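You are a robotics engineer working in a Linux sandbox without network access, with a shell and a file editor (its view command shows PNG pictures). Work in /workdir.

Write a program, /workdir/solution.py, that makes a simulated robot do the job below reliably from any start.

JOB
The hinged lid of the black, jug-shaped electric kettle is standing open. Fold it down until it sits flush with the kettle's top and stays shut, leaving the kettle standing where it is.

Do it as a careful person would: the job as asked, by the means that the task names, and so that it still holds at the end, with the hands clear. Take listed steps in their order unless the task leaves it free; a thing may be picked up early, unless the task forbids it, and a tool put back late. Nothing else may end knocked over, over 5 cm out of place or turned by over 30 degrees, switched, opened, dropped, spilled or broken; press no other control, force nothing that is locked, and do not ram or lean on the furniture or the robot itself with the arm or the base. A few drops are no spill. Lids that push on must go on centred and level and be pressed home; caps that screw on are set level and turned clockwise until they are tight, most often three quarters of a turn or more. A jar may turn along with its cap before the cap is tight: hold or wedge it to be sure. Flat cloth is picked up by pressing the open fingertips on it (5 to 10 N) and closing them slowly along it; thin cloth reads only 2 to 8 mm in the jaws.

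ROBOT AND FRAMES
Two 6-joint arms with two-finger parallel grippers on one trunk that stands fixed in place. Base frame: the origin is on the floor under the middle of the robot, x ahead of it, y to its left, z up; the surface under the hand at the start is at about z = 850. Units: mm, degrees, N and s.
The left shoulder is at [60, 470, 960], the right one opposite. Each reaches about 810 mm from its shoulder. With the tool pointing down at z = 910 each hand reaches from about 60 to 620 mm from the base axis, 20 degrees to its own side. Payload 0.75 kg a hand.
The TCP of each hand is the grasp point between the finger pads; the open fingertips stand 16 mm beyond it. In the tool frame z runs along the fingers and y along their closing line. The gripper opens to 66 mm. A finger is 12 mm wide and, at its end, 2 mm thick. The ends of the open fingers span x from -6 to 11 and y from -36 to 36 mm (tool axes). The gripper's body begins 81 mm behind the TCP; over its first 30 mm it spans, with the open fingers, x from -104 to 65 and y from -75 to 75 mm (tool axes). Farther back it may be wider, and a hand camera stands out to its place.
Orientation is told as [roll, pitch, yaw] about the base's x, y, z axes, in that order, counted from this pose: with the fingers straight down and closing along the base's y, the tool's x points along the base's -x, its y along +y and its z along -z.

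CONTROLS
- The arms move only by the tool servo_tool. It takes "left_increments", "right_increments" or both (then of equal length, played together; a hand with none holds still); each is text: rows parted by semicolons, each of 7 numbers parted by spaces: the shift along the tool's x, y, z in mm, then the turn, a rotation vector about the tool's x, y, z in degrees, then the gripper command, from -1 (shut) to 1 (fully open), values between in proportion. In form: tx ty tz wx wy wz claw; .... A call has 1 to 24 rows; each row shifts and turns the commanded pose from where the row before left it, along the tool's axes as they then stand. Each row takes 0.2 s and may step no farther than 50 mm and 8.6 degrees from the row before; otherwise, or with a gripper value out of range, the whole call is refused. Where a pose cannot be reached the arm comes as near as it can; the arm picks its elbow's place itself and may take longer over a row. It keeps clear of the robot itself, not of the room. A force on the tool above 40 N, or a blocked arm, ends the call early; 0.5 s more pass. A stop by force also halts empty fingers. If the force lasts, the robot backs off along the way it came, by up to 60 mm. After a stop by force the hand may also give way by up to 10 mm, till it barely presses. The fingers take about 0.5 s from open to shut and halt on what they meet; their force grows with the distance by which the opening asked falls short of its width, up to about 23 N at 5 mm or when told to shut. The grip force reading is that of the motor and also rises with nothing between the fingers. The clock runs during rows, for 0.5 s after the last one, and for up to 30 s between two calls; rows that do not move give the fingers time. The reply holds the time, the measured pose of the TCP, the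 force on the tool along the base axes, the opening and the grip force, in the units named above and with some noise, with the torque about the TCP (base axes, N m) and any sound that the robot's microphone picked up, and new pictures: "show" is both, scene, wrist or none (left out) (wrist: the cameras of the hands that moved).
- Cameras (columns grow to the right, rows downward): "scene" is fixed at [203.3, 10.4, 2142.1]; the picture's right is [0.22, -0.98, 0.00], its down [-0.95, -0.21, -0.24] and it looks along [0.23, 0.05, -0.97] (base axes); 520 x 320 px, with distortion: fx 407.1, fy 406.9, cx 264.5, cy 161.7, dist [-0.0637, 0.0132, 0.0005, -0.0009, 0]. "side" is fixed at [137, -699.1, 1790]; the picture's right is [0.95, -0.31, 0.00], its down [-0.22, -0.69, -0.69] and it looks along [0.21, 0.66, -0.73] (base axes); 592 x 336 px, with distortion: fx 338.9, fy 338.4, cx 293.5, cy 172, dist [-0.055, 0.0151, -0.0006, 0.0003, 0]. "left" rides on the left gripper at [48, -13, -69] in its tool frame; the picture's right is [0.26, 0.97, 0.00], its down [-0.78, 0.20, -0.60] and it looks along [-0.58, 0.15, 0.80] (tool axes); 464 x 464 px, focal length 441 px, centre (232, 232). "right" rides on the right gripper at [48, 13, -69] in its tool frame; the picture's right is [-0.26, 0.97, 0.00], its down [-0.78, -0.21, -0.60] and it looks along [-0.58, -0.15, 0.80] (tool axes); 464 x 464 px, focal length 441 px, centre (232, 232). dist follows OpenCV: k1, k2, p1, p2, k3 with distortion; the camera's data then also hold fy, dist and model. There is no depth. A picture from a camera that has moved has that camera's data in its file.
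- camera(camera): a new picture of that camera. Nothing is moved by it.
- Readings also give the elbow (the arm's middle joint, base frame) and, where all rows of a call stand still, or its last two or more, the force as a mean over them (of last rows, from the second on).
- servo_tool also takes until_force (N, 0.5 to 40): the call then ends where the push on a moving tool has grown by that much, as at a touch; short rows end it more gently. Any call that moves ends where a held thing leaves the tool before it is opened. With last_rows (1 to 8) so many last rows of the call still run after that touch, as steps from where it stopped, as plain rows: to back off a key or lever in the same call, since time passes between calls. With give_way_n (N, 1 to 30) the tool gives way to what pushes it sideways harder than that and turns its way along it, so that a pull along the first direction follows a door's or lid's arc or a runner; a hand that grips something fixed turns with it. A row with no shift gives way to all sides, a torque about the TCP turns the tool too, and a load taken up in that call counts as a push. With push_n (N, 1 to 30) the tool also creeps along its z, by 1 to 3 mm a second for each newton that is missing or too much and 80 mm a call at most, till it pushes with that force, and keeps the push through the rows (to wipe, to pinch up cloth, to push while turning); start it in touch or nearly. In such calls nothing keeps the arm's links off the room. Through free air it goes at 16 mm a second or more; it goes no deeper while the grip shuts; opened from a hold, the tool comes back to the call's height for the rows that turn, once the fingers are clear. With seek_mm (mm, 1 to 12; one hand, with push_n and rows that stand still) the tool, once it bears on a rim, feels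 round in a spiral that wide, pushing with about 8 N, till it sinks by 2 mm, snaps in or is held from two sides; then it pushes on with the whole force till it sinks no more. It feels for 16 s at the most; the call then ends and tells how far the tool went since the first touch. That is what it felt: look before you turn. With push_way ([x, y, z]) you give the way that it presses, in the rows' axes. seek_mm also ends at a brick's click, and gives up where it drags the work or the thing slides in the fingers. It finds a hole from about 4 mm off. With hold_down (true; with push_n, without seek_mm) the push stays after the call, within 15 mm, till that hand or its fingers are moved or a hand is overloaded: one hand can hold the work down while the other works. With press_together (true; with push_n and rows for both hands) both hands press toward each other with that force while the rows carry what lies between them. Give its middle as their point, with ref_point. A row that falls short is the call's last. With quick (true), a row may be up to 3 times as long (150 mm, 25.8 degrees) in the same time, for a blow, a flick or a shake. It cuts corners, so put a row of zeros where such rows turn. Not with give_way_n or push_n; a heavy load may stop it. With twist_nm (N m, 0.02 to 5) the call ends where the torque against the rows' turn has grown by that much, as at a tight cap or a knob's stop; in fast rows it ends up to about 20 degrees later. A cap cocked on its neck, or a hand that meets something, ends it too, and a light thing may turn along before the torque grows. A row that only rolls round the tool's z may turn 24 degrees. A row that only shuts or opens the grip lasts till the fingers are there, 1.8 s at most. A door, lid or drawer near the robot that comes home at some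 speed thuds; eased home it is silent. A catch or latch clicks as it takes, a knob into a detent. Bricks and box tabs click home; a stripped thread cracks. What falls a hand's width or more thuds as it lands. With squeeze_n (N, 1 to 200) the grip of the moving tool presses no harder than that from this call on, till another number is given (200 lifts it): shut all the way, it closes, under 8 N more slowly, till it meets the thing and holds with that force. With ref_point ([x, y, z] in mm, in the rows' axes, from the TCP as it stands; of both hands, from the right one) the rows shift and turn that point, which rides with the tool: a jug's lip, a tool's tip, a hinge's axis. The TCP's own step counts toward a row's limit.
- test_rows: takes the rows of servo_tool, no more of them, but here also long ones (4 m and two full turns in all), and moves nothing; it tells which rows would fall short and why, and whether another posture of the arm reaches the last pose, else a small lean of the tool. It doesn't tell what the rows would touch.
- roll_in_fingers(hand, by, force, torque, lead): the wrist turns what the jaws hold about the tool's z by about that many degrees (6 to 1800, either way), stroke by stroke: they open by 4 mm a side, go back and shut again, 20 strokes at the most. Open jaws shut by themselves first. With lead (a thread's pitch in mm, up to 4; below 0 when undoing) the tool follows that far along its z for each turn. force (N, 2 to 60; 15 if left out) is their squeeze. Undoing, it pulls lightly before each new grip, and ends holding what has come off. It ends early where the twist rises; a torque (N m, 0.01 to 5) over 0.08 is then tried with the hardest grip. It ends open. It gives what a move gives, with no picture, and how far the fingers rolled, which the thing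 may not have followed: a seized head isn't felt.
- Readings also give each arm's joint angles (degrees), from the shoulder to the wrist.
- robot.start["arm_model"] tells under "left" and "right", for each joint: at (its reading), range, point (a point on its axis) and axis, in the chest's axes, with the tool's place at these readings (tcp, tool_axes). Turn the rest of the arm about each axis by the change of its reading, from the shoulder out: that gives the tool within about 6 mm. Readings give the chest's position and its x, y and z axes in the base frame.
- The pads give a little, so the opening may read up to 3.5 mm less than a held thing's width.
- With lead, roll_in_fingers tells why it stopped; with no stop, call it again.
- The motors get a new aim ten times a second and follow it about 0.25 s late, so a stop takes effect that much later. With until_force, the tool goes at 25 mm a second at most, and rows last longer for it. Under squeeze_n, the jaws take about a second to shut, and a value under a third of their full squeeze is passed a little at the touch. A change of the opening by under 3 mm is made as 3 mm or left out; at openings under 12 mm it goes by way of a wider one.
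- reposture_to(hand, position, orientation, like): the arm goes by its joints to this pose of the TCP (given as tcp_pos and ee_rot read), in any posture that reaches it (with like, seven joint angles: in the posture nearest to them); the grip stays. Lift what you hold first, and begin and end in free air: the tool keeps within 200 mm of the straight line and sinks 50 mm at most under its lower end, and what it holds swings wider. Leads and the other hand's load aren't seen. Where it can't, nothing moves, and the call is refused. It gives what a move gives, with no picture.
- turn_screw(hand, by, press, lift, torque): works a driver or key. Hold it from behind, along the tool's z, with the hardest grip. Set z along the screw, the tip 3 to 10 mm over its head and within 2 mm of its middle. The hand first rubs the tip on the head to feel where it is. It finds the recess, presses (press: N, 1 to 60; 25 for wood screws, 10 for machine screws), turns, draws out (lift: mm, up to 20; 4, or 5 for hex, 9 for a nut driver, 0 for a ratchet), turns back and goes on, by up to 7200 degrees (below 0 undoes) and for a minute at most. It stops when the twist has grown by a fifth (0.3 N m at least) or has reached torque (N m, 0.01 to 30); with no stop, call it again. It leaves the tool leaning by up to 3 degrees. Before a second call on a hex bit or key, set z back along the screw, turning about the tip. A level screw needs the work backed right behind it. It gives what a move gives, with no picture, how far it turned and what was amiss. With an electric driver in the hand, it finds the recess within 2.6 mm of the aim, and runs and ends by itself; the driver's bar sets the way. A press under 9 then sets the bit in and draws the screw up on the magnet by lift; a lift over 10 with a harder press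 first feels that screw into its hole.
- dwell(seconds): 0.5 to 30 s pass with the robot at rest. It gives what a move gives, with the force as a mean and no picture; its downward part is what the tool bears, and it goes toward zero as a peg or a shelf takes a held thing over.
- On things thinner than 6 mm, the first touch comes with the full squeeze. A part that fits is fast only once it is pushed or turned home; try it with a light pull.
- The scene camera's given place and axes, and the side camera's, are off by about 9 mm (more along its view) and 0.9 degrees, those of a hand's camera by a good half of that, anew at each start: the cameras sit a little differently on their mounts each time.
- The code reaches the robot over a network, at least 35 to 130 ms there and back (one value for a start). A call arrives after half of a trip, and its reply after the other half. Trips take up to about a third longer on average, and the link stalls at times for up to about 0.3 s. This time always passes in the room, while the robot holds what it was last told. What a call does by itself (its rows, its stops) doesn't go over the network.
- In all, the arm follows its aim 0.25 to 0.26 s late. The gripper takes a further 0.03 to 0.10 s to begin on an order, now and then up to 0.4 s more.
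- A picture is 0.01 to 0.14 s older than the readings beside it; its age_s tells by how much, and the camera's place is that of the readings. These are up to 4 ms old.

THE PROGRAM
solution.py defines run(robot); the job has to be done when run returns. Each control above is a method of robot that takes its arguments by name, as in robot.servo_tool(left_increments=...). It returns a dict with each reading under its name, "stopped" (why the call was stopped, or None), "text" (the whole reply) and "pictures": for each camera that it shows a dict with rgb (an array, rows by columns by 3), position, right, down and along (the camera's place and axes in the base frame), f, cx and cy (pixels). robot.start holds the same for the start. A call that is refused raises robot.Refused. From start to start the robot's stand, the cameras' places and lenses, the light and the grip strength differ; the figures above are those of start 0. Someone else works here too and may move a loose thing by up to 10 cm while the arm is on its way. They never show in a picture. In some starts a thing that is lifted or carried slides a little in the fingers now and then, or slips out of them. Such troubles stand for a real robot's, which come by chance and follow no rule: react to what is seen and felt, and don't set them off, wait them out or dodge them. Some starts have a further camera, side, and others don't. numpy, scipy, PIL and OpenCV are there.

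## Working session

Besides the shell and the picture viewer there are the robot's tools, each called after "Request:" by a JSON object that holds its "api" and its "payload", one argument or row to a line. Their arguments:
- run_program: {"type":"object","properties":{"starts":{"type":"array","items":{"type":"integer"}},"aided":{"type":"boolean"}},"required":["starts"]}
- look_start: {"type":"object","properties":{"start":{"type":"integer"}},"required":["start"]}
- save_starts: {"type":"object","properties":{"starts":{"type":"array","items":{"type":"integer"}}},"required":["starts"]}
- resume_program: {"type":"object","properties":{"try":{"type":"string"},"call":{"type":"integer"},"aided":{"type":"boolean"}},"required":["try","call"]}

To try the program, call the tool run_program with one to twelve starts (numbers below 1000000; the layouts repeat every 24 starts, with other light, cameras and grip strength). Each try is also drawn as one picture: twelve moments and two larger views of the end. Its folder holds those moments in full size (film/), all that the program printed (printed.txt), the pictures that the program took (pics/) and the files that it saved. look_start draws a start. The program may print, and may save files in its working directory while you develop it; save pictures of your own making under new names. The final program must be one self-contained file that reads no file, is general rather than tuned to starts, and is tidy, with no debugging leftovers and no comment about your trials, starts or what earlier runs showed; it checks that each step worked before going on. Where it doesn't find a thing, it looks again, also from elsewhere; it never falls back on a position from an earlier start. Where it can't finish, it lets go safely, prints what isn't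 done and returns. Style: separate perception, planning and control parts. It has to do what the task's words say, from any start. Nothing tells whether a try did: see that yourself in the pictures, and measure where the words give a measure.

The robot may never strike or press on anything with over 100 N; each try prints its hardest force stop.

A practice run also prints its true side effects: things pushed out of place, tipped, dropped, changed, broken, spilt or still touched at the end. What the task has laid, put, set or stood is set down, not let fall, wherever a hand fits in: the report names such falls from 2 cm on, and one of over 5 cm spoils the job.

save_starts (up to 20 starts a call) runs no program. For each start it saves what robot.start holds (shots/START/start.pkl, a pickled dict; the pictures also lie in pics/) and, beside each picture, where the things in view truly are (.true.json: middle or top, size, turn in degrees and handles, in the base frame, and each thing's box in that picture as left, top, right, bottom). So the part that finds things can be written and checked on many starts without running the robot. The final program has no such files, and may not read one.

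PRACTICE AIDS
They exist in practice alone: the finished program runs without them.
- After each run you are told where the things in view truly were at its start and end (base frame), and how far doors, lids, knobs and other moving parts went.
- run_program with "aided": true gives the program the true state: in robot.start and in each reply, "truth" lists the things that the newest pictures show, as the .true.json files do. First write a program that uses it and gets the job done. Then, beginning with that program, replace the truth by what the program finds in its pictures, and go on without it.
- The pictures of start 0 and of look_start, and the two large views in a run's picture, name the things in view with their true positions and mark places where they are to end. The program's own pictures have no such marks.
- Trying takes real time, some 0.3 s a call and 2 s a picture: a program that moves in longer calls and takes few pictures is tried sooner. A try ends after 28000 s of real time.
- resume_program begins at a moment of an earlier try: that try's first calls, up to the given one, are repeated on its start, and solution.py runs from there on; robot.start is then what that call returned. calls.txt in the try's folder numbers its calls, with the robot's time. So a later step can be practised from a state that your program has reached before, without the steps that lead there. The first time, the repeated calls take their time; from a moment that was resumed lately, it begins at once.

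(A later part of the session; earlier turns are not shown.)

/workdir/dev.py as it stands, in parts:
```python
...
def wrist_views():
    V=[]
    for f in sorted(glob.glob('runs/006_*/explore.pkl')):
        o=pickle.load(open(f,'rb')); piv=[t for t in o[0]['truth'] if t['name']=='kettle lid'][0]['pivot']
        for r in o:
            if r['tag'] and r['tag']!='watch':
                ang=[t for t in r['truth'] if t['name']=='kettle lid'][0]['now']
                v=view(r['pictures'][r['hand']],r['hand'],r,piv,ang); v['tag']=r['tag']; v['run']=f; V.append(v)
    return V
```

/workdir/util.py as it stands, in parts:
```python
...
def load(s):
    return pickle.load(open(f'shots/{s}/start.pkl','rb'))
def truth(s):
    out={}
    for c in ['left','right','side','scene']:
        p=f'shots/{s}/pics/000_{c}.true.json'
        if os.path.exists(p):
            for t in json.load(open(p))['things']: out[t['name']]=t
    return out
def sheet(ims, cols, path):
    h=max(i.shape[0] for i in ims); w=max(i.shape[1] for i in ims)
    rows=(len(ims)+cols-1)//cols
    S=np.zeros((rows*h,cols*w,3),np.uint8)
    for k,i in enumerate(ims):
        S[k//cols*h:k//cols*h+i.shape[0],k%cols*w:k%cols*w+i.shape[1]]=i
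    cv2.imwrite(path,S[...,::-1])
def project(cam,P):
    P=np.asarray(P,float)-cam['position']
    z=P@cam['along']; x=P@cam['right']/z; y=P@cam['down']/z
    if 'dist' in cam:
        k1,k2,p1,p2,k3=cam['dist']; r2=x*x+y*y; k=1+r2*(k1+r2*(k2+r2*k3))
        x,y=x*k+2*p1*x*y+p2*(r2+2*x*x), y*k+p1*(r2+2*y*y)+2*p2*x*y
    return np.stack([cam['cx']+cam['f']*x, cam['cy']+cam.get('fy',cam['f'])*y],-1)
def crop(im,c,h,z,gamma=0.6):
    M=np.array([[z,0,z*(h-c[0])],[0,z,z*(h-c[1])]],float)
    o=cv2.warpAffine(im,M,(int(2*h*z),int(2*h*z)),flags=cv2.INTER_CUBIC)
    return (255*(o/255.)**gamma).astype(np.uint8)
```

View /workdir/v/a.png

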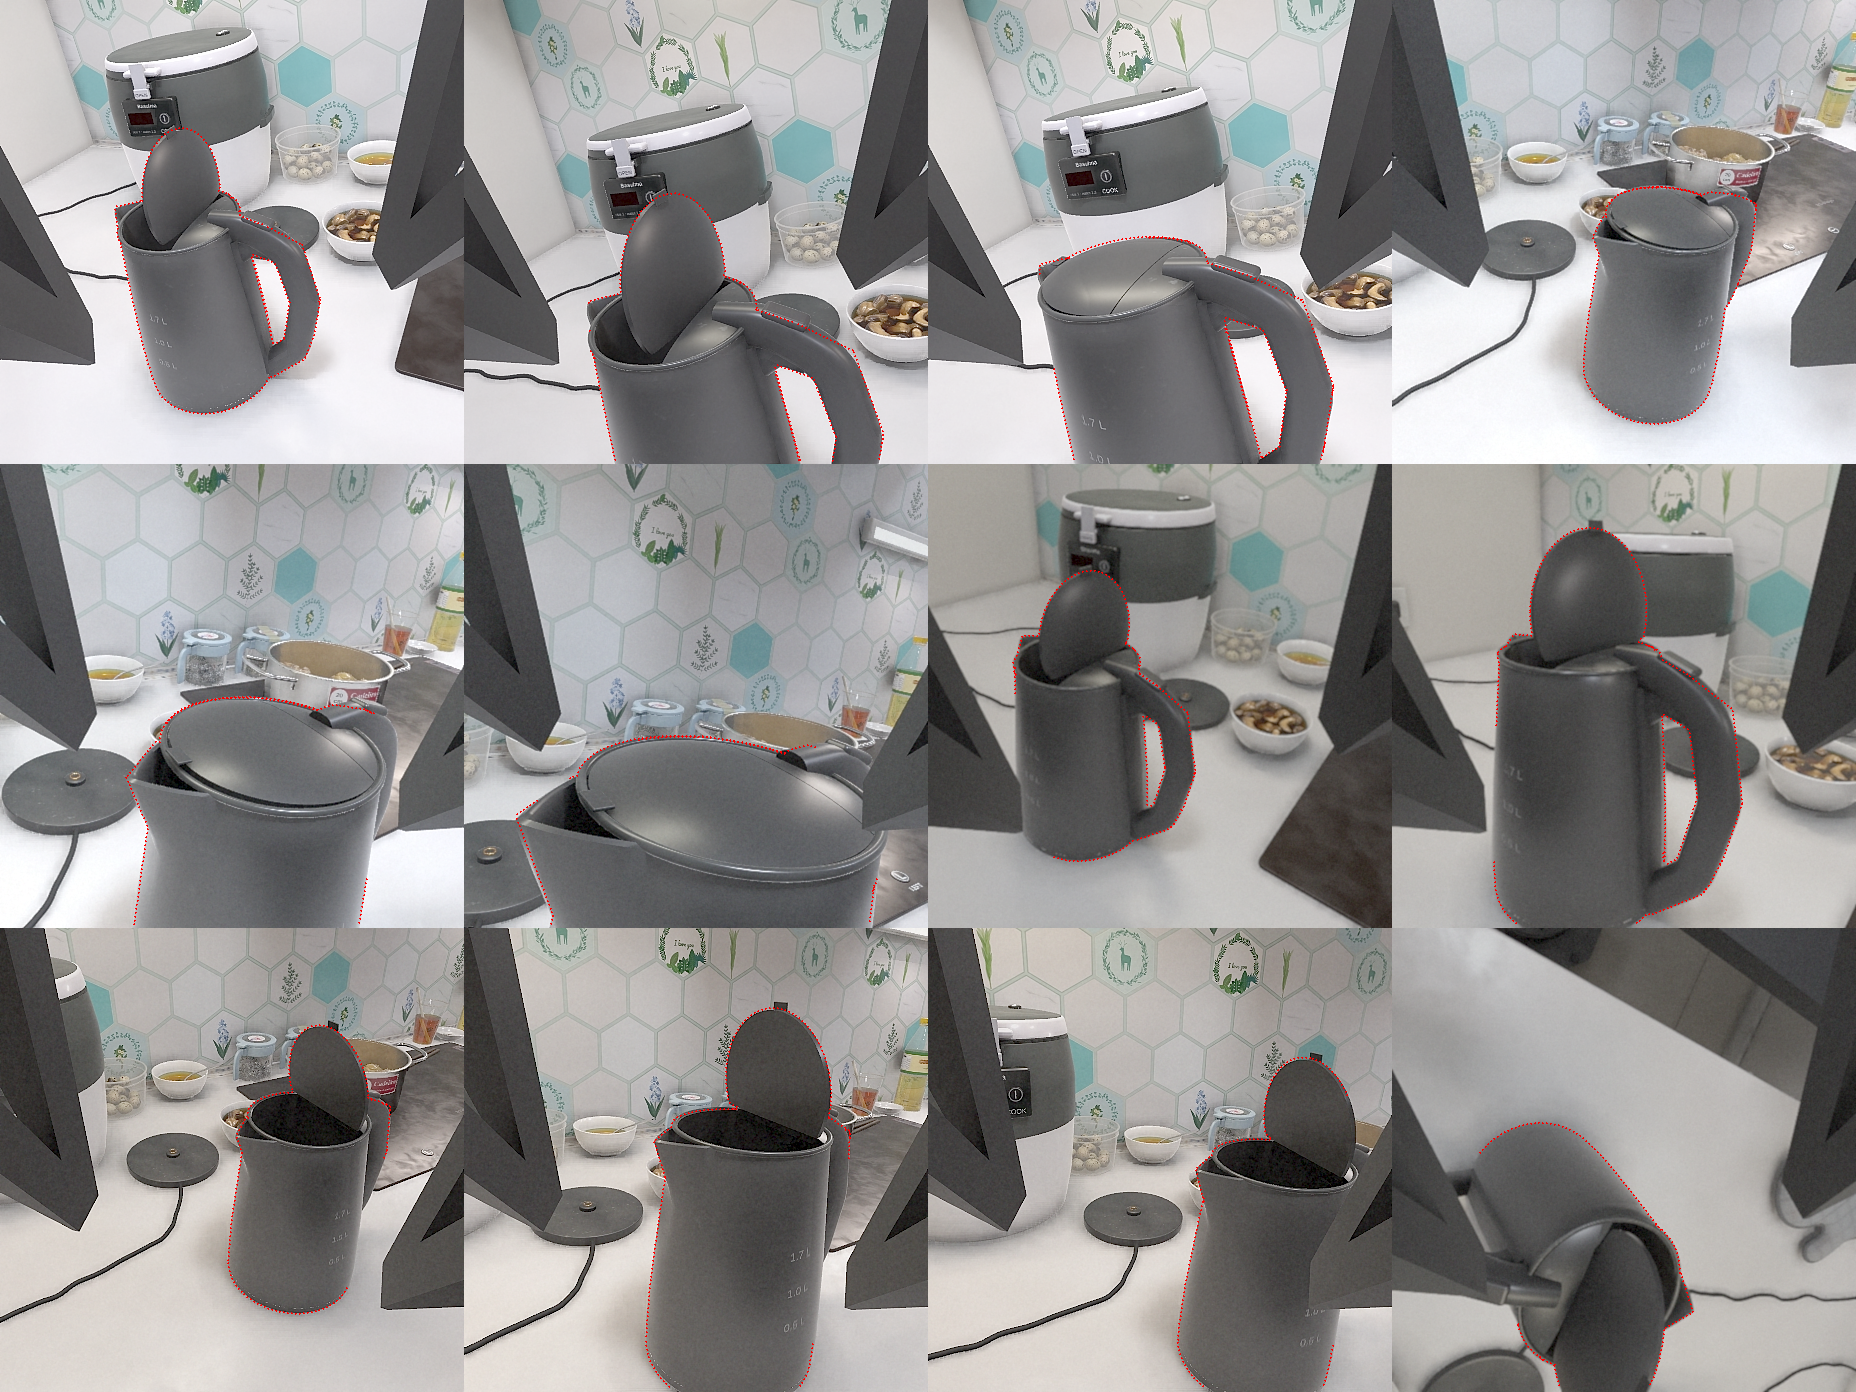

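```bash
cd /workdir; cat > main.py <<'E'
"""Fold down the lid of the electric kettle and press it until its catch takes.

The kettle is found by fitting a model of its outline to pictures, first those of the fixed
cameras, then those of the working hand. One hand folds the lid over from behind with shut
fingertips, and the hand on the spout's side presses its front edge home. The catch's click and a
close look at the seam tell whether it is shut.

Units: mm, degrees, N. Kettle frame: origin under the jug's axis, x toward the spout, z up.
"""
from dataclasses import dataclass, replace
from functools import lru_cache

import cv2
import numpy as np
from scipy.ndimage import map_coordinates
from scipy.spatial.transform import Rotation

UP = np.array([0.0, 0.0, 1.0])
COUNTER_Z = 850.0
TOOL_DOWN = np.diag([-1.0, 1.0, -1.0])
FINGERTIP = np.array([0.0, 0.0, 16.0])


class GiveUp(Exception):
    """The job can't be finished; the message says why."""


def turn(axes, degrees):
    return Rotation.from_euler(axes, degrees, degrees=True).as_matrix()


def tool_pose(reading, side):
    """The TCP and the tool's axes (as columns) in a reading."""
    return np.array(reading[f"{side}_tcp_pos"]), turn("xyz", reading[f"{side}_ee_rot"]) @ TOOL_DOWN


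# ------------------------------------------------------------------------------------------------
# The kettle's shape
# ------------------------------------------------------------------------------------------------

BODY_PROFILE = ((75.5, 0), (75.5, 12), (73.5, 60), (67.5, 130), (60.3, 199))    # radius, height
RIM_RADIUS, RIM_Z = 61.0, 205.0
LID_RADIUS, LID_EDGE_Z, LID_RISE = 58.5, 205.5, 7.0
HINGE = np.array([-24.0, 0.0, 212.0])
SPOUT = np.array([[84, 0, 206], [56, 29, 203], [56, -29, 203], [63, 0, 147]], float)
HANDLE_OUTER = ((-55, 216), (-90, 205), (-123, 189), (-138, 127), (-130, 78), (-121, 49), (-79, 5))
HANDLE_INNER = ((-25, 201), (-66, 180), (-100, 172), (-110, 125), (-103, 89), (-98, 64), (-75, 39))
HANDLE_SPINE = ((-81, 18), (-65, 190), (-50, 190), (-50, 18))
HANDLE_HALF_WIDTH, HANDLE_SKEW = 9.5, 3.5
LID_OPEN, LID_DOWN = 85.0, 2.0


def ring(radius, z):
    angles = np.radians(np.arange(0, 360, 7.5))
    return np.column_stack([radius * np.cos(angles), radius * np.sin(angles), np.full(48, z)])


def lid_height(radius):
    return LID_EDGE_Z + LID_RISE * (1 - (radius / LID_RADIUS) ** 2)


def about_hinge(points, angle):
    """Where points of the shut lid are once it has been opened by this angle."""
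    return (np.asarray(points, float) - HINGE) @ turn("y", -angle).T + HINGE


@lru_cache(maxsize=None)
def body_parts():
    """The kettle without its lid, as the corners of convex pieces."""
    dome = np.vstack([ring(r, lid_height(r)) for r in (LID_RADIUS, 45, 30)])
    parts = [np.vstack([ring(*level) for level in BODY_PROFILE]),
             np.vstack([ring(RIM_RADIUS, RIM_Z - 3), ring(RIM_RADIUS, RIM_Z)]),
             dome[dome[:, 0] <= HINGE[0]], SPOUT]
    octagon = [(t, s * w) for t, w in ((0, 0.5), (0.25, 1), (0.75, 1), (1, 0.5)) for s in (-1, 1)]
    sections = [np.array([[xo + t * (xi - xo), w * HANDLE_HALF_WIDTH, zo + t * (zi - zo)]
                          for t, w in octagon])
                for (xo, zo), (xi, zi) in zip(HANDLE_OUTER, HANDLE_INNER)]
    handle = [np.vstack(pair) for pair in zip(sections, sections[1:])]
    handle.append(np.array([[x, y, z] for x, z in HANDLE_SPINE for y in (-12.0, 12.0)]))
    return parts + [piece @ turn("z", HANDLE_SKEW).T for piece in handle]


@lru_cache(maxsize=None)
def lid_part(angle):
    dome = np.vstack([ring(r, lid_height(r)) for r in (LID_RADIUS, 50, 38, 23, 9)])
    dome = dome[dome[:, 0] > HINGE[0] - 6]
    dome[:, 0] = np.maximum(dome[:, 0], HINGE[0])
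    return about_hinge(dome, angle)


@dataclass(frozen=True)
class Kettle:
    """An estimate of the kettle.

    pose holds x, y, z and yaw, then the rotation vector by which the camera that saw it is turned
    from its readings. support is the share of its outline that was found in the picture.
    """
    pose: np.ndarray
    lid: float
    support: float = 0.0

    def place(self, points):
        """Points of the kettle frame in the base frame."""
        return np.asarray(points, float) @ turn("z", self.pose[3]).T + self.pose[:3]


# ------------------------------------------------------------------------------------------------
# Perception
# ------------------------------------------------------------------------------------------------

MIN_SUPPORT = 0.55
LID_ANGLES = (LID_OPEN, 65.0, 45.0, LID_DOWN)
SEARCH_REACH = 120.0
FIXED_CAMERA_SPREAD = np.array([30, 30, 8, 20, 0.05, 0.05, 0.05])
HAND_CAMERA_SPREAD = np.array([40, 40, 6, 20, 4, 4, 3])
TRACKING_SPREAD = np.array([10, 10, 5, 5, 1.5, 1.5, 1.5])
OPEN_FINGER = np.array([[x, y, 22] for x in (-12, 17) for y in (27, 42)]
                       + [[x, y, -38] for x in (-34, 36) for y in (27, 60)], float)


class View:
    """One picture with its camera. With a side, it is that hand's, taken with open fingers."""

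    def __init__(self, reading, name):
        self.camera = reading["pictures"][name]
        self.brightness = self.camera["rgb"].astype(np.float32).mean(axis=2)
        self.shade = cv2.GaussianBlur(np.log(self.brightness + 12), (0, 0), 0.7)
        self.clear = np.zeros(self.shade.shape, np.uint8)
        self.clear[4:-4, 4:-4] = 1
        self.pivot, self.spread = self.camera["position"], FIXED_CAMERA_SPREAD
        if name in ("left", "right"):
            self.pivot, axes = tool_pose(reading, name)
            self.spread = HAND_CAMERA_SPREAD
            for mirror in (1, -1):
                corners = self.project(self.pivot + (OPEN_FINGER * [1, mirror, 1]) @ axes.T)
                cv2.fillConvexPoly(self.clear, cv2.convexHull(corners.astype(np.int32)), 0)

    def project(self, points):
        cam = self.camera
        ray = points - cam["position"]
        depth = np.maximum(ray @ cam["along"], 1.0)
        x, y = ray @ cam["right"] / depth, ray @ cam["down"] / depth
        if "dist" in cam:
            k1, k2, p1, p2, k3 = cam["dist"]
            r2 = np.minimum(x * x + y * y, 2.0)
            radial = 1 + r2 * (k1 + r2 * (k2 + r2 * k3))
            x, y = (x * radial + 2 * p1 * x * y + p2 * (r2 + 2 * x * x),
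                    y * radial + 2 * p2 * x * y + p1 * (r2 + 2 * y * y))
        return np.stack([cam["cx"] + cam["f"] * x, cam["cy"] + cam.get("fy", cam["f"]) * y], -1)

    def apparent(self, points, pose):
        """Where points of the kettle seem to be, given the camera's error of orientation."""
        error = Rotation.from_rotvec(pose[4:], degrees=True).as_matrix()
        return (points @ turn("z", pose[3]).T + pose[:3] - self.pivot) @ error + self.pivot

    def pixels(self, points, pose):
        return self.project(self.apparent(points, pose))

    def pixels_per_mm(self, pose):
        top = pose[:3] + RIM_Z * UP
        return self.camera["f"] / np.linalg.norm(top - self.camera["position"])

    def shows(self, pixels):
        return sample(self.clear, pixels, order=0) > 0


def sample(image, pixels, order=1):
    return map_coordinates(image, [pixels[..., 1] - 0.5, pixels[..., 0] - 0.5], order=order,
                           mode="nearest")


def outline(view, pose, lid, spacing=4.0):
    """Points of the kettle that form its silhouette, with their outward normals in the picture."""
    step = spacing * view.pixels_per_mm(pose)
    points, pixels, normals, hulls = [], [], [], []
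    for part in body_parts() + [lid_part(lid)]:
        flat = view.pixels(part, pose)
        order = cv2.convexHull(flat.astype(np.float32), returnPoints=False).ravel()
        corners, starts = part[order], flat[order]
        sides = np.roll(starts, -1, axis=0) - starts
        lengths = np.linalg.norm(sides, axis=1) + 1e-9
        outward = sides[:, ::-1] * [1, -1] / lengths[:, None]
        run = np.concatenate([[0], np.cumsum(lengths)])
        stations = np.linspace(0, run[-1], min(int(run[-1] / step), 300) + 1, endpoint=False)
        side = np.searchsorted(run, stations, "right") - 1
        share = ((stations - run[side]) / lengths[side])[:, None]
        points.append(corners[side] + share * (np.roll(corners, -1, axis=0) - corners)[side])
        pixels.append(starts[side] + share * sides[side])
        normals.append(outward[side])
        hulls.append((outward, (outward * starts).sum(axis=1)))
    points, pixels, normals = map(np.vstack, (points, pixels, normals))
    beyond = pixels + 0.5 * normals
    free = np.all([(beyond @ outward.T > offsets).any(axis=1) for outward, offsets in hulls], 0)
    return points[free], normals[free]


def find_edges(view, pixels, normals, reach):
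    """Offset and contrast of the best dark-to-bright step along each normal."""
    offsets = np.arange(-reach - 1, reach + 1.1, 0.5)
    shade = sample(view.shade, pixels[:, None] + normals[:, None] * offsets[:, None])
    offsets, contrast = offsets[2:-2], shade[:, 4:] - shade[:, :-4]
    best = (contrast * np.exp(-0.5 * (offsets / reach) ** 2)).argmax(axis=1)
    rise = np.maximum(np.exp(shade[:, 4:]) - np.exp(shade[:, :-4]), 0)
    weights = rise ** 2 * (abs(np.arange(len(offsets)) - best[:, None]) <= 4) + 1e-12
    return weights @ offsets / weights.sum(axis=1), contrast[np.arange(len(best)), best]


def fit_outline(view, guess, spread, reaches=(20, 14, 10, 7, 5, 4, 3)):
    """Move the guess until its outline lies on edges, looking ever less far (mm) for them."""
    pose, support = guess.pose.copy(), 0.0
    for reach in reaches:
        scale = view.pixels_per_mm(pose)
        points, normals = outline(view, pose, guess.lid)
        shown = view.shows(view.pixels(points, pose))
        if shown.sum() < 25:
            return replace(guess, support=0.0)
        points, normals = points[shown], normals[shown]
        pixels, reach_px = view.pixels(points, pose), max(reach * scale, 2.5)
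        offsets, contrast = find_edges(view, pixels, normals, reach_px)
        edges = pixels + normals * offsets[:, None]

        def misfit(trial):
            return ((view.pixels(points, trial) - edges) * normals).sum(axis=1)

        slopes = np.column_stack([(misfit(pose + 0.01 * d) + offsets) / 0.01 for d in np.eye(7)])
        width = max(reach_px / 4, 0.8)
        for _ in range(3):
            error = misfit(pose)
            weight = np.clip(contrast / 0.3, 0, 1) / (4 * (width ** 2 + error ** 2))
            pose -= np.linalg.solve(slopes.T @ (slopes * weight[:, None]) + np.diag(spread ** -2.0),
                                    slopes.T @ (weight * error) + (pose - guess.pose) / spread ** 2)
        found = (abs(misfit(pose)) < max(1.2 * scale, 1.0)) & (contrast > 0.12)
        support = found.sum() / max(len(found), 0.4 * len(shown))
    return Kettle(pose, guess.lid, support)


def rough_matches(view, centre, lid):
    """(score, kettle) for the best standing place round a centre (x, y), for each yaw."""
    steps = np.arange(-SEARCH_REACH, SEARCH_REACH + 1, 12.0)
    shifts = np.array([[x, y, 0] for x in steps for y in steps])
    matches = []
    for yaw in range(-180, 180, 20):
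        pose = np.array([*centre, COUNTER_Z, yaw, 0, 0, 0], float)
        points, normals = outline(view, pose, lid, spacing=8.0)
        pixels = view.project(view.apparent(points, pose) + shifts[:, None])
        across = normals * 8 * view.pixels_per_mm(pose)
        contrast = sample(view.shade, pixels + across, 0) - sample(view.shade, pixels - across, 0)
        shown = view.shows(pixels)
        scores = ((np.clip(contrast, -0.5, 0.5) * shown).sum(axis=1)
                  / np.maximum(shown.sum(axis=1), 0.7 * len(points)))
        pose[:3] += shifts[scores.argmax()]
        matches.append((scores.max(), Kettle(pose, lid)))
    return matches


def search(view, centres):
    """The kettle, if it stands near one of the centres (x, y), else None."""
    centres = [c for c in centres if view.shows(view.project(
        np.array([[c[0] + dx, c[1] + dy, COUNTER_Z + RIM_Z / 2]
                  for dx in (-SEARCH_REACH, 0, SEARCH_REACH)
                  for dy in (-SEARCH_REACH, 0, SEARCH_REACH)]))).any()]
    fits = []
    for lid in (LID_OPEN, LID_DOWN):
        matches = [match for centre in centres for match in rough_matches(view, centre, lid)]
        matches.sort(key=lambda match: -match[0])
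        fits += [fit_outline(view, kettle, view.spread) for _, kettle in matches[:5]]
    if not fits:
        return None
    best = max(fits, key=lambda kettle: kettle.support)
    best = max((fit_outline(view, replace(best, lid=lid), view.spread, (5, 4, 3))
                for lid in LID_ANGLES), key=lambda kettle: kettle.support)
    return best if best.support >= MIN_SUPPORT else None


def track(view, kettle):
    """The kettle measured anew where it was last seen, or None if it isn't there."""
    fit = fit_outline(view, kettle, TRACKING_SPREAD, (10, 7, 5, 4, 3, 3))
    return fit if fit.support >= MIN_SUPPORT else None


def seam_width(view, kettle):
    return None


# ------------------------------------------------------------------------------------------------
# Planning
# ------------------------------------------------------------------------------------------------

CAMERA_UP_ROLL = {"left": -162.0, "right": 162.0}
LOOK_LEAN = 68.0
FAR_LOOK, NEAR_LOOK = 380.0, 270.0
FOLD_RADIUS, FOLD_ANGLES = 62.0, (125, 110, 95, 80, 65, 50, 38)
PRESS_SPOTS = (44.0, 38.0, 49.0)
HOVER = 45.0
FINGER_CORNER = np.array([-5.0, 0.0, 0.0])
HAND_BOXES = (((-104, -75, -150), (65, 75, -81)), ((-28, -20, -81), (30, 20, -40)))
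MIN_CLEARANCE = 6.0


@dataclass(frozen=True)
class Posture:
    """The fingertips' place, the tool's outward lean from straight down, and its roll."""
    tip: np.ndarray
    lean: float
    roll: float

    def shifted(self, by):
        return replace(self, tip=self.tip + by)


class ArmGeometry:
    """An arm whose tool is kept in the upright plane through its shoulder."""

    def __init__(self, start, side):
        model = start["arm_model"][side]
        shoulder, elbow, wrist = (np.array(model["point"][joint]) for joint in (1, 3, 5))
        self.side, self.roll = side, CAMERA_UP_ROLL[side]
        self.shoulder = np.array(start["chest position"]) + shoulder @ np.array(start["chest axes"])
        self.length = np.linalg.norm(elbow - shoulder) + np.linalg.norm(wrist - elbow)
        self.hand_length = np.linalg.norm(model["tcp"] - wrist) + FINGERTIP[2]
        tcp, axes = tool_pose(start, side)
        self.home = Posture(tcp + axes @ FINGERTIP, 0.0, 0.0)
        self.lens = (start["pictures"][side]["position"] - tcp) @ axes - FINGERTIP
        self.gaze = start["pictures"][side]["along"] @ axes

    def bearing(self, point):
        return np.degrees(np.arctan2(*(point - self.shoulder)[1::-1]))

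    def axes(self, posture):
        heading = turn("ZY", [self.bearing(posture.tip), -posture.lean])
        return heading @ TOOL_DOWN @ turn("z", posture.roll)

    def stretch(self, posture):
        """How far the arm is stretched out: 1 with a straight elbow."""
        wrist = posture.tip - self.hand_length * self.axes(posture)[:, 2]
        return np.linalg.norm(wrist - self.shoulder) / self.length

    def clearance(self, posture, obstacles):
        """The least distance from the hand, but for its fingertips, to any of the points."""
        local = (obstacles - posture.tip) @ self.axes(posture) + FINGERTIP
        return min(np.linalg.norm(local - np.clip(local, low, high), axis=1).min()
                   for low, high in HAND_BOXES)


def plan_look(arm, foot, distance):
    """A posture in which the hand's camera looks down at a kettle standing on foot."""
    posture = Posture(foot + (RIM_Z - 15) * UP, LOOK_LEAN, arm.roll)
    posture = posture.shifted(-arm.axes(posture) @ (arm.lens + distance * arm.gaze))
    inward = turn("z", arm.bearing(posture.tip)) @ [-10.0, 0, 0]
    for _ in range(40):
        if arm.stretch(posture) > 0.96:
            posture = posture.shifted(inward)
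    return posture


def fold_path(kettle):
    """Fingertip places: down behind the lid, then over along its arc."""
    arc = [about_hinge(HINGE + [FOLD_RADIUS, 0, 0], angle) for angle in FOLD_ANGLES]
    return kettle.place([arc[0] + 55 * UP] + arc)


def press_path(kettle, spot):
    """Fingertip places: above the lid's front, and on it."""
    on_lid = np.array([spot, 0, lid_height(spot)])
    return kettle.place([on_lid + HOVER * UP, on_lid])


def plan_stroke(arms, kettle, path, heading):
    """The arm and the postures that follow a path best, or None if no arm can.

    Preferred are a bent elbow, a steep tool, room round the hand, and an arm that points along
    the heading.
    """
    rungs = [ring(radius, z) for radius, z in ((20, 212), (40, 209), (62, 180), (65, 155))]
    obstacles = kettle.place(np.vstack(body_parts() + rungs))
    options = []
    for arm in arms:
        for lean in range(24, 76, 2):
            postures = [Posture(point, lean, arm.roll) for point in path]
            postures = [p.shifted(-arm.axes(p) @ FINGER_CORNER) for p in postures]
            stretch = max(arm.stretch(p) for p in postures)
            clearance = min(arm.clearance(p, obstacles) for p in postures)
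            if stretch < 0.99 and clearance > MIN_CLEARANCE:
                cost = (lean + 600 * max(stretch - 0.89, 0) + max(20 - clearance, 0)
                        - 25 * np.cos(np.radians(arm.bearing(path[-1]) - heading)))
                options.append((cost, arm.side, postures))
    return min(options, key=lambda option: option[0])[1:] if options else None


def plan_next(arms, kettle, presses):
    """The hand and the postures for folding the lid or, once it is down, for pressing it."""
    if kettle.lid > LID_DOWN:
        plan = plan_stroke(arms, kettle, fold_path(kettle), kettle.pose[3])
    else:
        path = press_path(kettle, PRESS_SPOTS[presses % len(PRESS_SPOTS)])
        plan = plan_stroke(arms, kettle, path, kettle.pose[3] + 180)
    if plan is None:
        raise GiveUp("neither hand can get at the lid")
    return plan


# ------------------------------------------------------------------------------------------------
# Control
# ------------------------------------------------------------------------------------------------

OPEN, SHUT = 1.0, -1.0
TRAVEL_STEP, CLOSE_STEP, TOUCH_STEP = 35.0, 14.0, 6.0    # mm a row
TURN_STEP, ROWS_PER_CALL = 7.5, 24
MAX_PRESS_FORCE, MAX_PRESS_DEPTH = 37.5, 96.0
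MAX_SLIP = 12.0


class Hand:
    """Moves one arm through postures and keeps track of the pose that it was last told."""

    def __init__(self, robot, side):
        self.robot, self.side = robot, side
        self.arm = ArmGeometry(robot.start, side)
        self.reading = robot.start
        self.told = tool_pose(robot.start, side)
        self.posture, self.grip = self.arm.home, OPEN
        self.parked = True

    @property
    def tip(self):
        tcp, axes = tool_pose(self.reading, self.side)
        return tcp + axes @ FINGERTIP

    @property
    def force(self):
        return np.linalg.norm(self.reading[f"{self.side}_wrist_force"])

    def move(self, postures, step=TRAVEL_STEP, rest=0):
        """Go through the postures, then stand for rest rows. False if the arm was stopped."""
        way = []
        for a, b in zip([self.posture, *postures], postures):
            swing = np.hypot(b.lean - a.lean, abs(b.roll - a.roll) + abs(
                self.arm.bearing(b.tip) - self.arm.bearing(a.tip)))
            count = int(np.ceil(max(np.linalg.norm(b.tip - a.tip) / step, swing / TURN_STEP, 1)))
            way += [Posture(a.tip + t * (b.tip - a.tip), a.lean + t * (b.lean - a.lean),
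                            a.roll + t * (b.roll - a.roll)) for t in np.arange(1, count + 1) / count]
        way += [way[-1]] * rest
        self.parked = False
        rows = [row for posture in way for row in self._rows_to(posture)]
        for first in range(0, len(rows), ROWS_PER_CALL):
            text = ";".join(rows[first:first + ROWS_PER_CALL])
            self.reading = self.robot.servo_tool(**{f"{self.side}_increments": text})
            if self.reading["stopped"]:
                self._resume_from_reading()
                return False
        return True

    def _rows_to(self, posture):
        """Rows, each within the tool's limits, from the pose last told to a posture."""
        (tcp, axes), goal_axes = self.told, self.arm.axes(posture)
        goal = posture.tip - goal_axes @ FINGERTIP
        swing = Rotation.from_matrix(axes.T @ goal_axes).as_rotvec(degrees=True)
        count = int(np.ceil(max(np.linalg.norm(goal - tcp) / 48, np.linalg.norm(swing) / 8.4, 1)))
        rows = []
        for _ in range(count):
            numbers = [*((goal - tcp) / count @ axes), *(swing / count), self.grip]
            rows.append(" ".join(f"{number:.3f}" for number in numbers))
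            axes = axes @ Rotation.from_rotvec(swing / count, degrees=True).as_matrix()
        self.told, self.posture = (goal, goal_axes), posture
        return rows

    def _resume_from_reading(self):
        self.told = tool_pose(self.reading, self.side)
        local = turn("z", self.arm.bearing(self.tip)).T @ self.told[1]
        lean = np.degrees(np.arctan2(local[0, 2], -local[2, 2]))
        rolled = (turn("y", -lean) @ TOOL_DOWN).T @ local
        roll = np.degrees(np.arctan2(rolled[1, 0], rolled[0, 0]))
        self.posture = Posture(self.tip, lean, roll)

    def set_grip(self, grip):
        if grip != self.grip:
            self.grip = grip
            self.move([self.posture], rest=3)

    def rise(self, z):
        """Go straight up to a height, leaning the tool further out where the arm is too short."""
        goal = self.posture.shifted(max(z - self.posture.tip[2], 0) * UP)
        while self.arm.stretch(goal) > 0.97 and goal.lean < 90:
            goal = replace(goal, lean=goal.lean + 2)
        return self.move([goal], CLOSE_STEP)

    def picture(self):
        self.set_grip(OPEN)
        return View(self.robot.camera(camera=self.side), self.side)

    def view_from(self, posture, step=TRAVEL_STEP):
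        if not self.move([posture], step, rest=1):
            raise GiveUp(f"the {self.side} arm was stopped on its way")
        return self.picture()

    def fold(self, postures):
        """Sweep the shut fingertips along the lid's arc, and lift them off again."""
        self.set_grip(SHUT)
        if self.move(postures[:2], CLOSE_STEP):
            self.move(postures[2:], TOUCH_STEP)
        self.rise(postures[0].tip[2])

    def press(self, above, on_lid):
        """Bear down on the lid, ever harder, until it clicks. Returns whether it did."""
        self.set_grip(SHUT)
        near = on_lid.shifted(18 * UP)
        clicked = False
        if self.move([above, near], TOUCH_STEP):
            aim = on_lid.shifted((near.tip - self.tip) * [1, 1, 0])
            for depth in np.arange(0, MAX_PRESS_DEPTH, TOUCH_STEP):
                moved = self.move([aim.shifted(-depth * UP)], TOUCH_STEP)
                clicked = "click" in str(self.reading.get("heard"))
                off = self.tip - on_lid.tip
                slipped = max(np.linalg.norm(off[:2]), -off[2]) > MAX_SLIP
                if clicked or slipped or not moved or self.force > MAX_PRESS_FORCE:
                    break
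        self.rise(above.tip[2] + 25)
        return clicked

    def park(self):
        if not self.parked:
            self.rise(self.arm.home.tip[2] + 40)
            self.grip = OPEN
            self.parked = self.move([self.arm.home])


# ------------------------------------------------------------------------------------------------
# The job
# ------------------------------------------------------------------------------------------------

COUNTER_CELLS = [(x, y) for x in (420, 660) for y in range(-480, 481, 240)]
MAX_ROUNDS, MAX_PRESSES = 12, 4
MOVED = 25.0
SHUT_SEAM = 1.0


class LidJob:
    def __init__(self, robot):
        self.robot = robot
        self.hands = {side: Hand(robot, side) for side in ("left", "right")}
        self.arms = [hand.arm for hand in self.hands.values()]

    def take(self, side):
        """One hand, once the other is out of its way."""
        for hand in self.hands.values():
            if hand.side != side:
                hand.park()
        return self.hands[side]

    def park(self):
        for hand in self.hands.values():
            hand.park()

    def find_kettle(self):
        """Search the counter with the fixed cameras and, failing that, with those of the hands."""
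        self.park()
        for name in ("scene", "side", "scene"):
            if name in self.robot.start["pictures"]:
                kettle = search(View(self.robot.camera(camera=name), name), COUNTER_CELLS)
                if kettle:
                    return kettle
        for side, sign in (("right", -1), ("left", 1)):
            hand = self.take(side)
            for x, y in ((540, 240), (480, 0), (620, 0)):
                foot = np.array([x, sign * y, COUNTER_Z])
                view = hand.view_from(plan_look(hand.arm, foot, FAR_LOOK))
                kettle = search(view, [foot[:2]])
                if kettle:
                    return kettle
        raise GiveUp("the kettle wasn't found")

    def inspect(self, hand, kettle):
        """Look at the kettle from close by. Returns it (None if it is lost) and the view."""
        distances = [FAR_LOOK, NEAR_LOOK] if hand.parked else [NEAR_LOOK]
        view = None
        for _ in range(5):
            distance = distances.pop(0)
            view = hand.view_from(plan_look(hand.arm, kettle.pose[:3], distance))
            seen = search(view, [kettle.pose[:2]])
            if seen is None:
                if distance == FAR_LOOK:
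                    break
                distances = [FAR_LOOK, NEAR_LOOK]
                continue
            shift, kettle = np.linalg.norm(seen.pose[:2] - kettle.pose[:2]), seen
            if distance == NEAR_LOOK and shift < MOVED:
                return kettle, view
            distances = [NEAR_LOOK]
        return None, view

    def press_home(self, hand, kettle, above, presses):
        """Take aim from right above the lid and press. Returns whether it clicked, or None."""
        kettle = track(hand.view_from(above, CLOSE_STEP), kettle)
        if kettle is None:
            hand.rise(above.tip[2] + 25)
            return None
        return hand.press(*plan_next([hand.arm], kettle, presses)[1])

    def shut_lid(self):
        kettle, hand = self.find_kettle(), None
        presses, clicked = 0, False
        for _ in range(MAX_ROUNDS):
            hand = hand or self.take(plan_next(self.arms, kettle, presses)[0])
            kettle, view = self.inspect(hand, kettle)
            if kettle is None:
                kettle, hand = self.find_kettle(), None
                continue
            if presses and kettle.lid == LID_DOWN:
                seam = seam_width(view, kettle)
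                if clicked if seam is None else seam < SHUT_SEAM:
                    return
            if presses == MAX_PRESSES:
                break
            side, postures = plan_next(self.arms, kettle, presses)
            if side != hand.side:
                hand = self.take(side)
            elif kettle.lid > LID_DOWN:
                hand.fold(postures)
            else:
                outcome = self.press_home(hand, kettle, postures[0], presses)
                if outcome is not None:
                    presses, clicked = presses + 1, outcome
        raise GiveUp("its catch didn't take" if presses else "it couldn't be folded and pressed")


def run(robot):
    job = LidJob(robot)
    try:
        job.shut_lid()
        print("Done: the kettle's lid is shut.")
    except (GiveUp, robot.Refused) as reason:
        print(f"Not done: the kettle's lid isn't known to be shut, as {reason}.")
    job.park()
E
cat > t2.py <<'E'
import time,sys
from util import *
import main as M
for name in ('scene','side'):
    E=[]
    for s in sorted(int(x) for x in os.listdir('shots')):
        d=load(s); l=truth(s)['kettle lid']; t=time.time()
        k=M.search(M.View(d,name),M.COUNTER_CELLS)
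        tr=np.array([l['pivot'][0],l['pivot'][1]+24,847,90])
        if k is None: print(name,s,None); continue
        e=k.pose[:4]-tr; E.append([*e,k.support,k.lid])
        if abs(e[:2]).max()>30 or k.support<.75 or abs(e[3])>8 or k.lid!=85: print(name,s,e.round(1),k.lid,round(k.support,2),round(time.time()-t,1))
    print(np.mean(E,0).round(2),np.std(E,0).round(2),time.time()-t)
E
python3 t2.py
```

```text
scene 1 [ 3.2 -2.   3.3 -0.2] 45.0 0.78 3.3
scene 2 [ -2.9  11.4 -14.7   0.7] 45.0 0.79 3.3
scene 3 None
scene 4 [ 9.6 -3.9 12.8  0. ] 45.0 0.81 3.5
scene 5 [-8.7 17.6 -5.7  4.4] 2.0 0.58 3.3
scene 6 [ 4.   6.2 -8.9 -0.1] 45.0 0.89 3.0
scene 7 [-5.7  3.7  2.1 -0.1] 45.0 0.84 3.5
scene 8 [-6.7 -2.  -1.8  0.8] 45.0 0.75 3.4
scene 9 [ -1.8   5.3 -13.9   0.2] 45.0 0.76 2.9
scene 10 [-4.4 -0.7 -6.6  1. ] 45.0 0.74 3.3
scene 11 [10.  17.   3.9  0.9] 45.0 0.75 2.9
scene 12 [ 12.9   0.8 -11.6   0.2] 45.0 0.89 3.4
scene 13 [12.  12.7 -3.1 -0. ] 2.0 0.9 3.7
scene 14 [ 8.8 -1.7 -6.1  1.6] 2.0 0.93 3.4
scene 15 [10.8 -8.6  2.1  1. ] 2.0 0.95 2.7
scene 16 [ 1.3 -2.8  0.1  0.3] 45.0 0.82 3.3
scene 17 [-5.1 -4.2 -1.6 -0.4] 45.0 0.75 3.7
scene 18 [12.6 -6.6 -1.3  0.8] 65.0 0.85 3.4
scene 20 [  8.2 -14.6  -0.5  -0.2] 45.0 0.74 3.4
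scene 21 None
scene 22 [ -4.7   8.9 -13.   -0.3] 45.0 0.78 3.1
scene 23 None
scene 101 [-5.7  5.7  7.5 -0.6] 2.0 0.9 3.4
scene 102 [ -7.7  -7.6 -27.8   0.6] 45.0 0.76 3.3
scene 1003 [31.4 11.4 -5.2  0.9] 85.0 0.95 3.3
scene 50007 [16.8 -2.3  2.6 -0. ] 45.0 0.79 3.3
scene 777778 [19.9 21.9  1.8 -0.3] 2.0 0.91 3.6
[ 3.67  2.45 -4.2   0.51  0.83 45.07] [ 9.91  8.55  8.18  0.91  0.09 26.97] 3.5655713081359863
side 12 [  11.2   -8.7    9.5 -139.8] 2.0 0.8 2.9
side 13 [   7.8  -15.5   -6.1 -152.7] 2.0 0.73 3.3
side 15 [  12.4   -9.7   -5.1 -132.5] 2.0 0.7 3.3
side 16 [  19.6   -6.8   -7.7 -151.8] 85.0 0.7 3.6
side 100 [   9.    11.1  -16.  -210.4] 85.0 0.75 3.5
side 101 [  15.    -9.6    6.1 -151. ] 85.0 0.68 2.6
side 102 [-0.8 -7.5  0.8 50.9] 2.0 0.74 3.5
side 50007 [ -1.7  -7.9 -18.5  21.3] 85.0 0.78 2.8
side 777778 [ -1.4   5.    7.1 -19.7] 85.0 0.68 3.6
[  4.61   4.51  -4.3  -27.55   0.87  74.62] [ 7.47 10.85  6.51 63.66  0.1  27.45] 3.560347080230713
```

```bash
cd /workdir; cat > dbg.py <<'E'
from util import *
import main as M
def overlay(view,k,z=1,c=None,h=None,col=(255,0,0)):
    im=view.camera['rgb']
    if c is None: c=np.array(im.shape[1::-1])/2; h=im.shape[0]/2
    o=crop(im,c-.5,h,z,.7)
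    if view.spread is M.HAND_CAMERA_SPREAD and z==1: o[view.clear==0]=o[view.clear==0]*.7+np.array([0,0,60])
    if k is not None:
        P,N=M.outline(view,k.pose,k.lid); U=view.pixels(P,k.pose); ok=view.shows(U)
        for u in U[ok]: cv2.circle(o,tuple(np.round(((u-c+h)*z-.5)*8).astype(int)),8,col,-1,shift=3)
        cv2.putText(o,'%.2f lid %d'%(k.support,k.lid),(5,18),0,.55,(255,255,0),2)
    return o
E
cat > t3.py <<'E'
from dbg import *
ims=[]
for s in (3,21,23,5,17,20,10,8):
    d=load(s); l=truth(s)['kettle lid']; v=M.View(d,'scene')
    tr=np.array([l['pivot'][0],l['pivot'][1]+24,847,90,0,0,0.])
    k=M.fit_outline(v,M.Kettle(tr,85.),v.spread)
    ims.append(overlay(v,k,4,v.pixels(np.array([[-25,0,150.]]),tr)[0],55))
    m=[x for c in M.COUNTER_CELLS for x in M.rough_matches(v,c,85.)]; m.sort(key=lambda x:-x[0])
    print(s,[(round(float(a),2),b.pose[[0,1,3]].astype(int).tolist()) for a,b in m[:8]])
sheet(ims,4,'v/a.png')
E
python3 t3.py
```

```text
3 [(0.26, [504, 84, 100]), (0.25, [648, -204, 80]), (0.25, [696, -216, -180]), (0.24, [732, -216, -140]), (0.24, [648, -216, 60]), (0.23, [732, -216, 40]), (0.23, [540, 60, 80]), (0.23, [648, -204, -160])]
21 [(0.31, [492, 36, 100]), (0.28, [780, 48, 100]), (0.26, [636, -252, -140]), (0.26, [516, 12, -80]), (0.25, [504, 12, -100]), (0.25, [504, 12, -20]), (0.25, [780, 48, 120]), (0.25, [780, 48, -80])]
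23 [(0.3, [504, 24, 100]), (0.28, [648, -348, 60]), (0.26, [660, -264, 80]), (0.24, [648, -264, -140]), (0.24, [660, -372, -60]), (0.24, [660, -516, 60]), (0.23, [660, -264, -160]), (0.23, [660, -264, -40])]
5 [(0.29, [636, -576, -120]), (0.28, [636, -516, 60]), (0.27, [504, 24, 100]), (0.26, [636, -600, -80]), (0.26, [636, -600, -60]), (0.25, [636, -492, 80]), (0.24, [516, 12, -40]), (0.24, [540, 24, 80])]
17 [(0.25, [684, -276, 100]), (0.25, [684, -276, -40]), (0.25, [492, 0, 100]), (0.24, [636, -276, 60]), (0.22, [528, 0, 80]), (0.22, [636, -384, 60]), (0.22, [636, -288, -140]), (0.21, [636, -276, 80])]
20 [(0.26, [648, -276, 60]), (0.25, [540, -12, 80]), (0.24, [504, 0, 100]), (0.24, [648, -372, 60]), (0.21, [648, -264, -160]), (0.21, [648, -276, 120]), (0.21, [648, -276, 80]), (0.21, [648, -300, -140])]
10 [(0.27, [732, -276, -40]), (0.25, [564, 12, 0]), (0.25, [684, -348, 60]), (0.25, [564, 12, -20]), (0.25, [552, 0, 100]), (0.24, [564, 12, -180]), (0.24, [564, 12, -100]), (0.24, [564, 12, -60])]
8 [(0.29, [504, 0, 100]), (0.25, [780, 36, -20]), (0.25, [636, -264, 60]), (0.24, [624, -588, -120]), (0.23, [624, -588, 120]), (0.23, [516, 0, -80]), (0.23, [624, -588, -80]), (0.23, [636, -576, 60])]
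```

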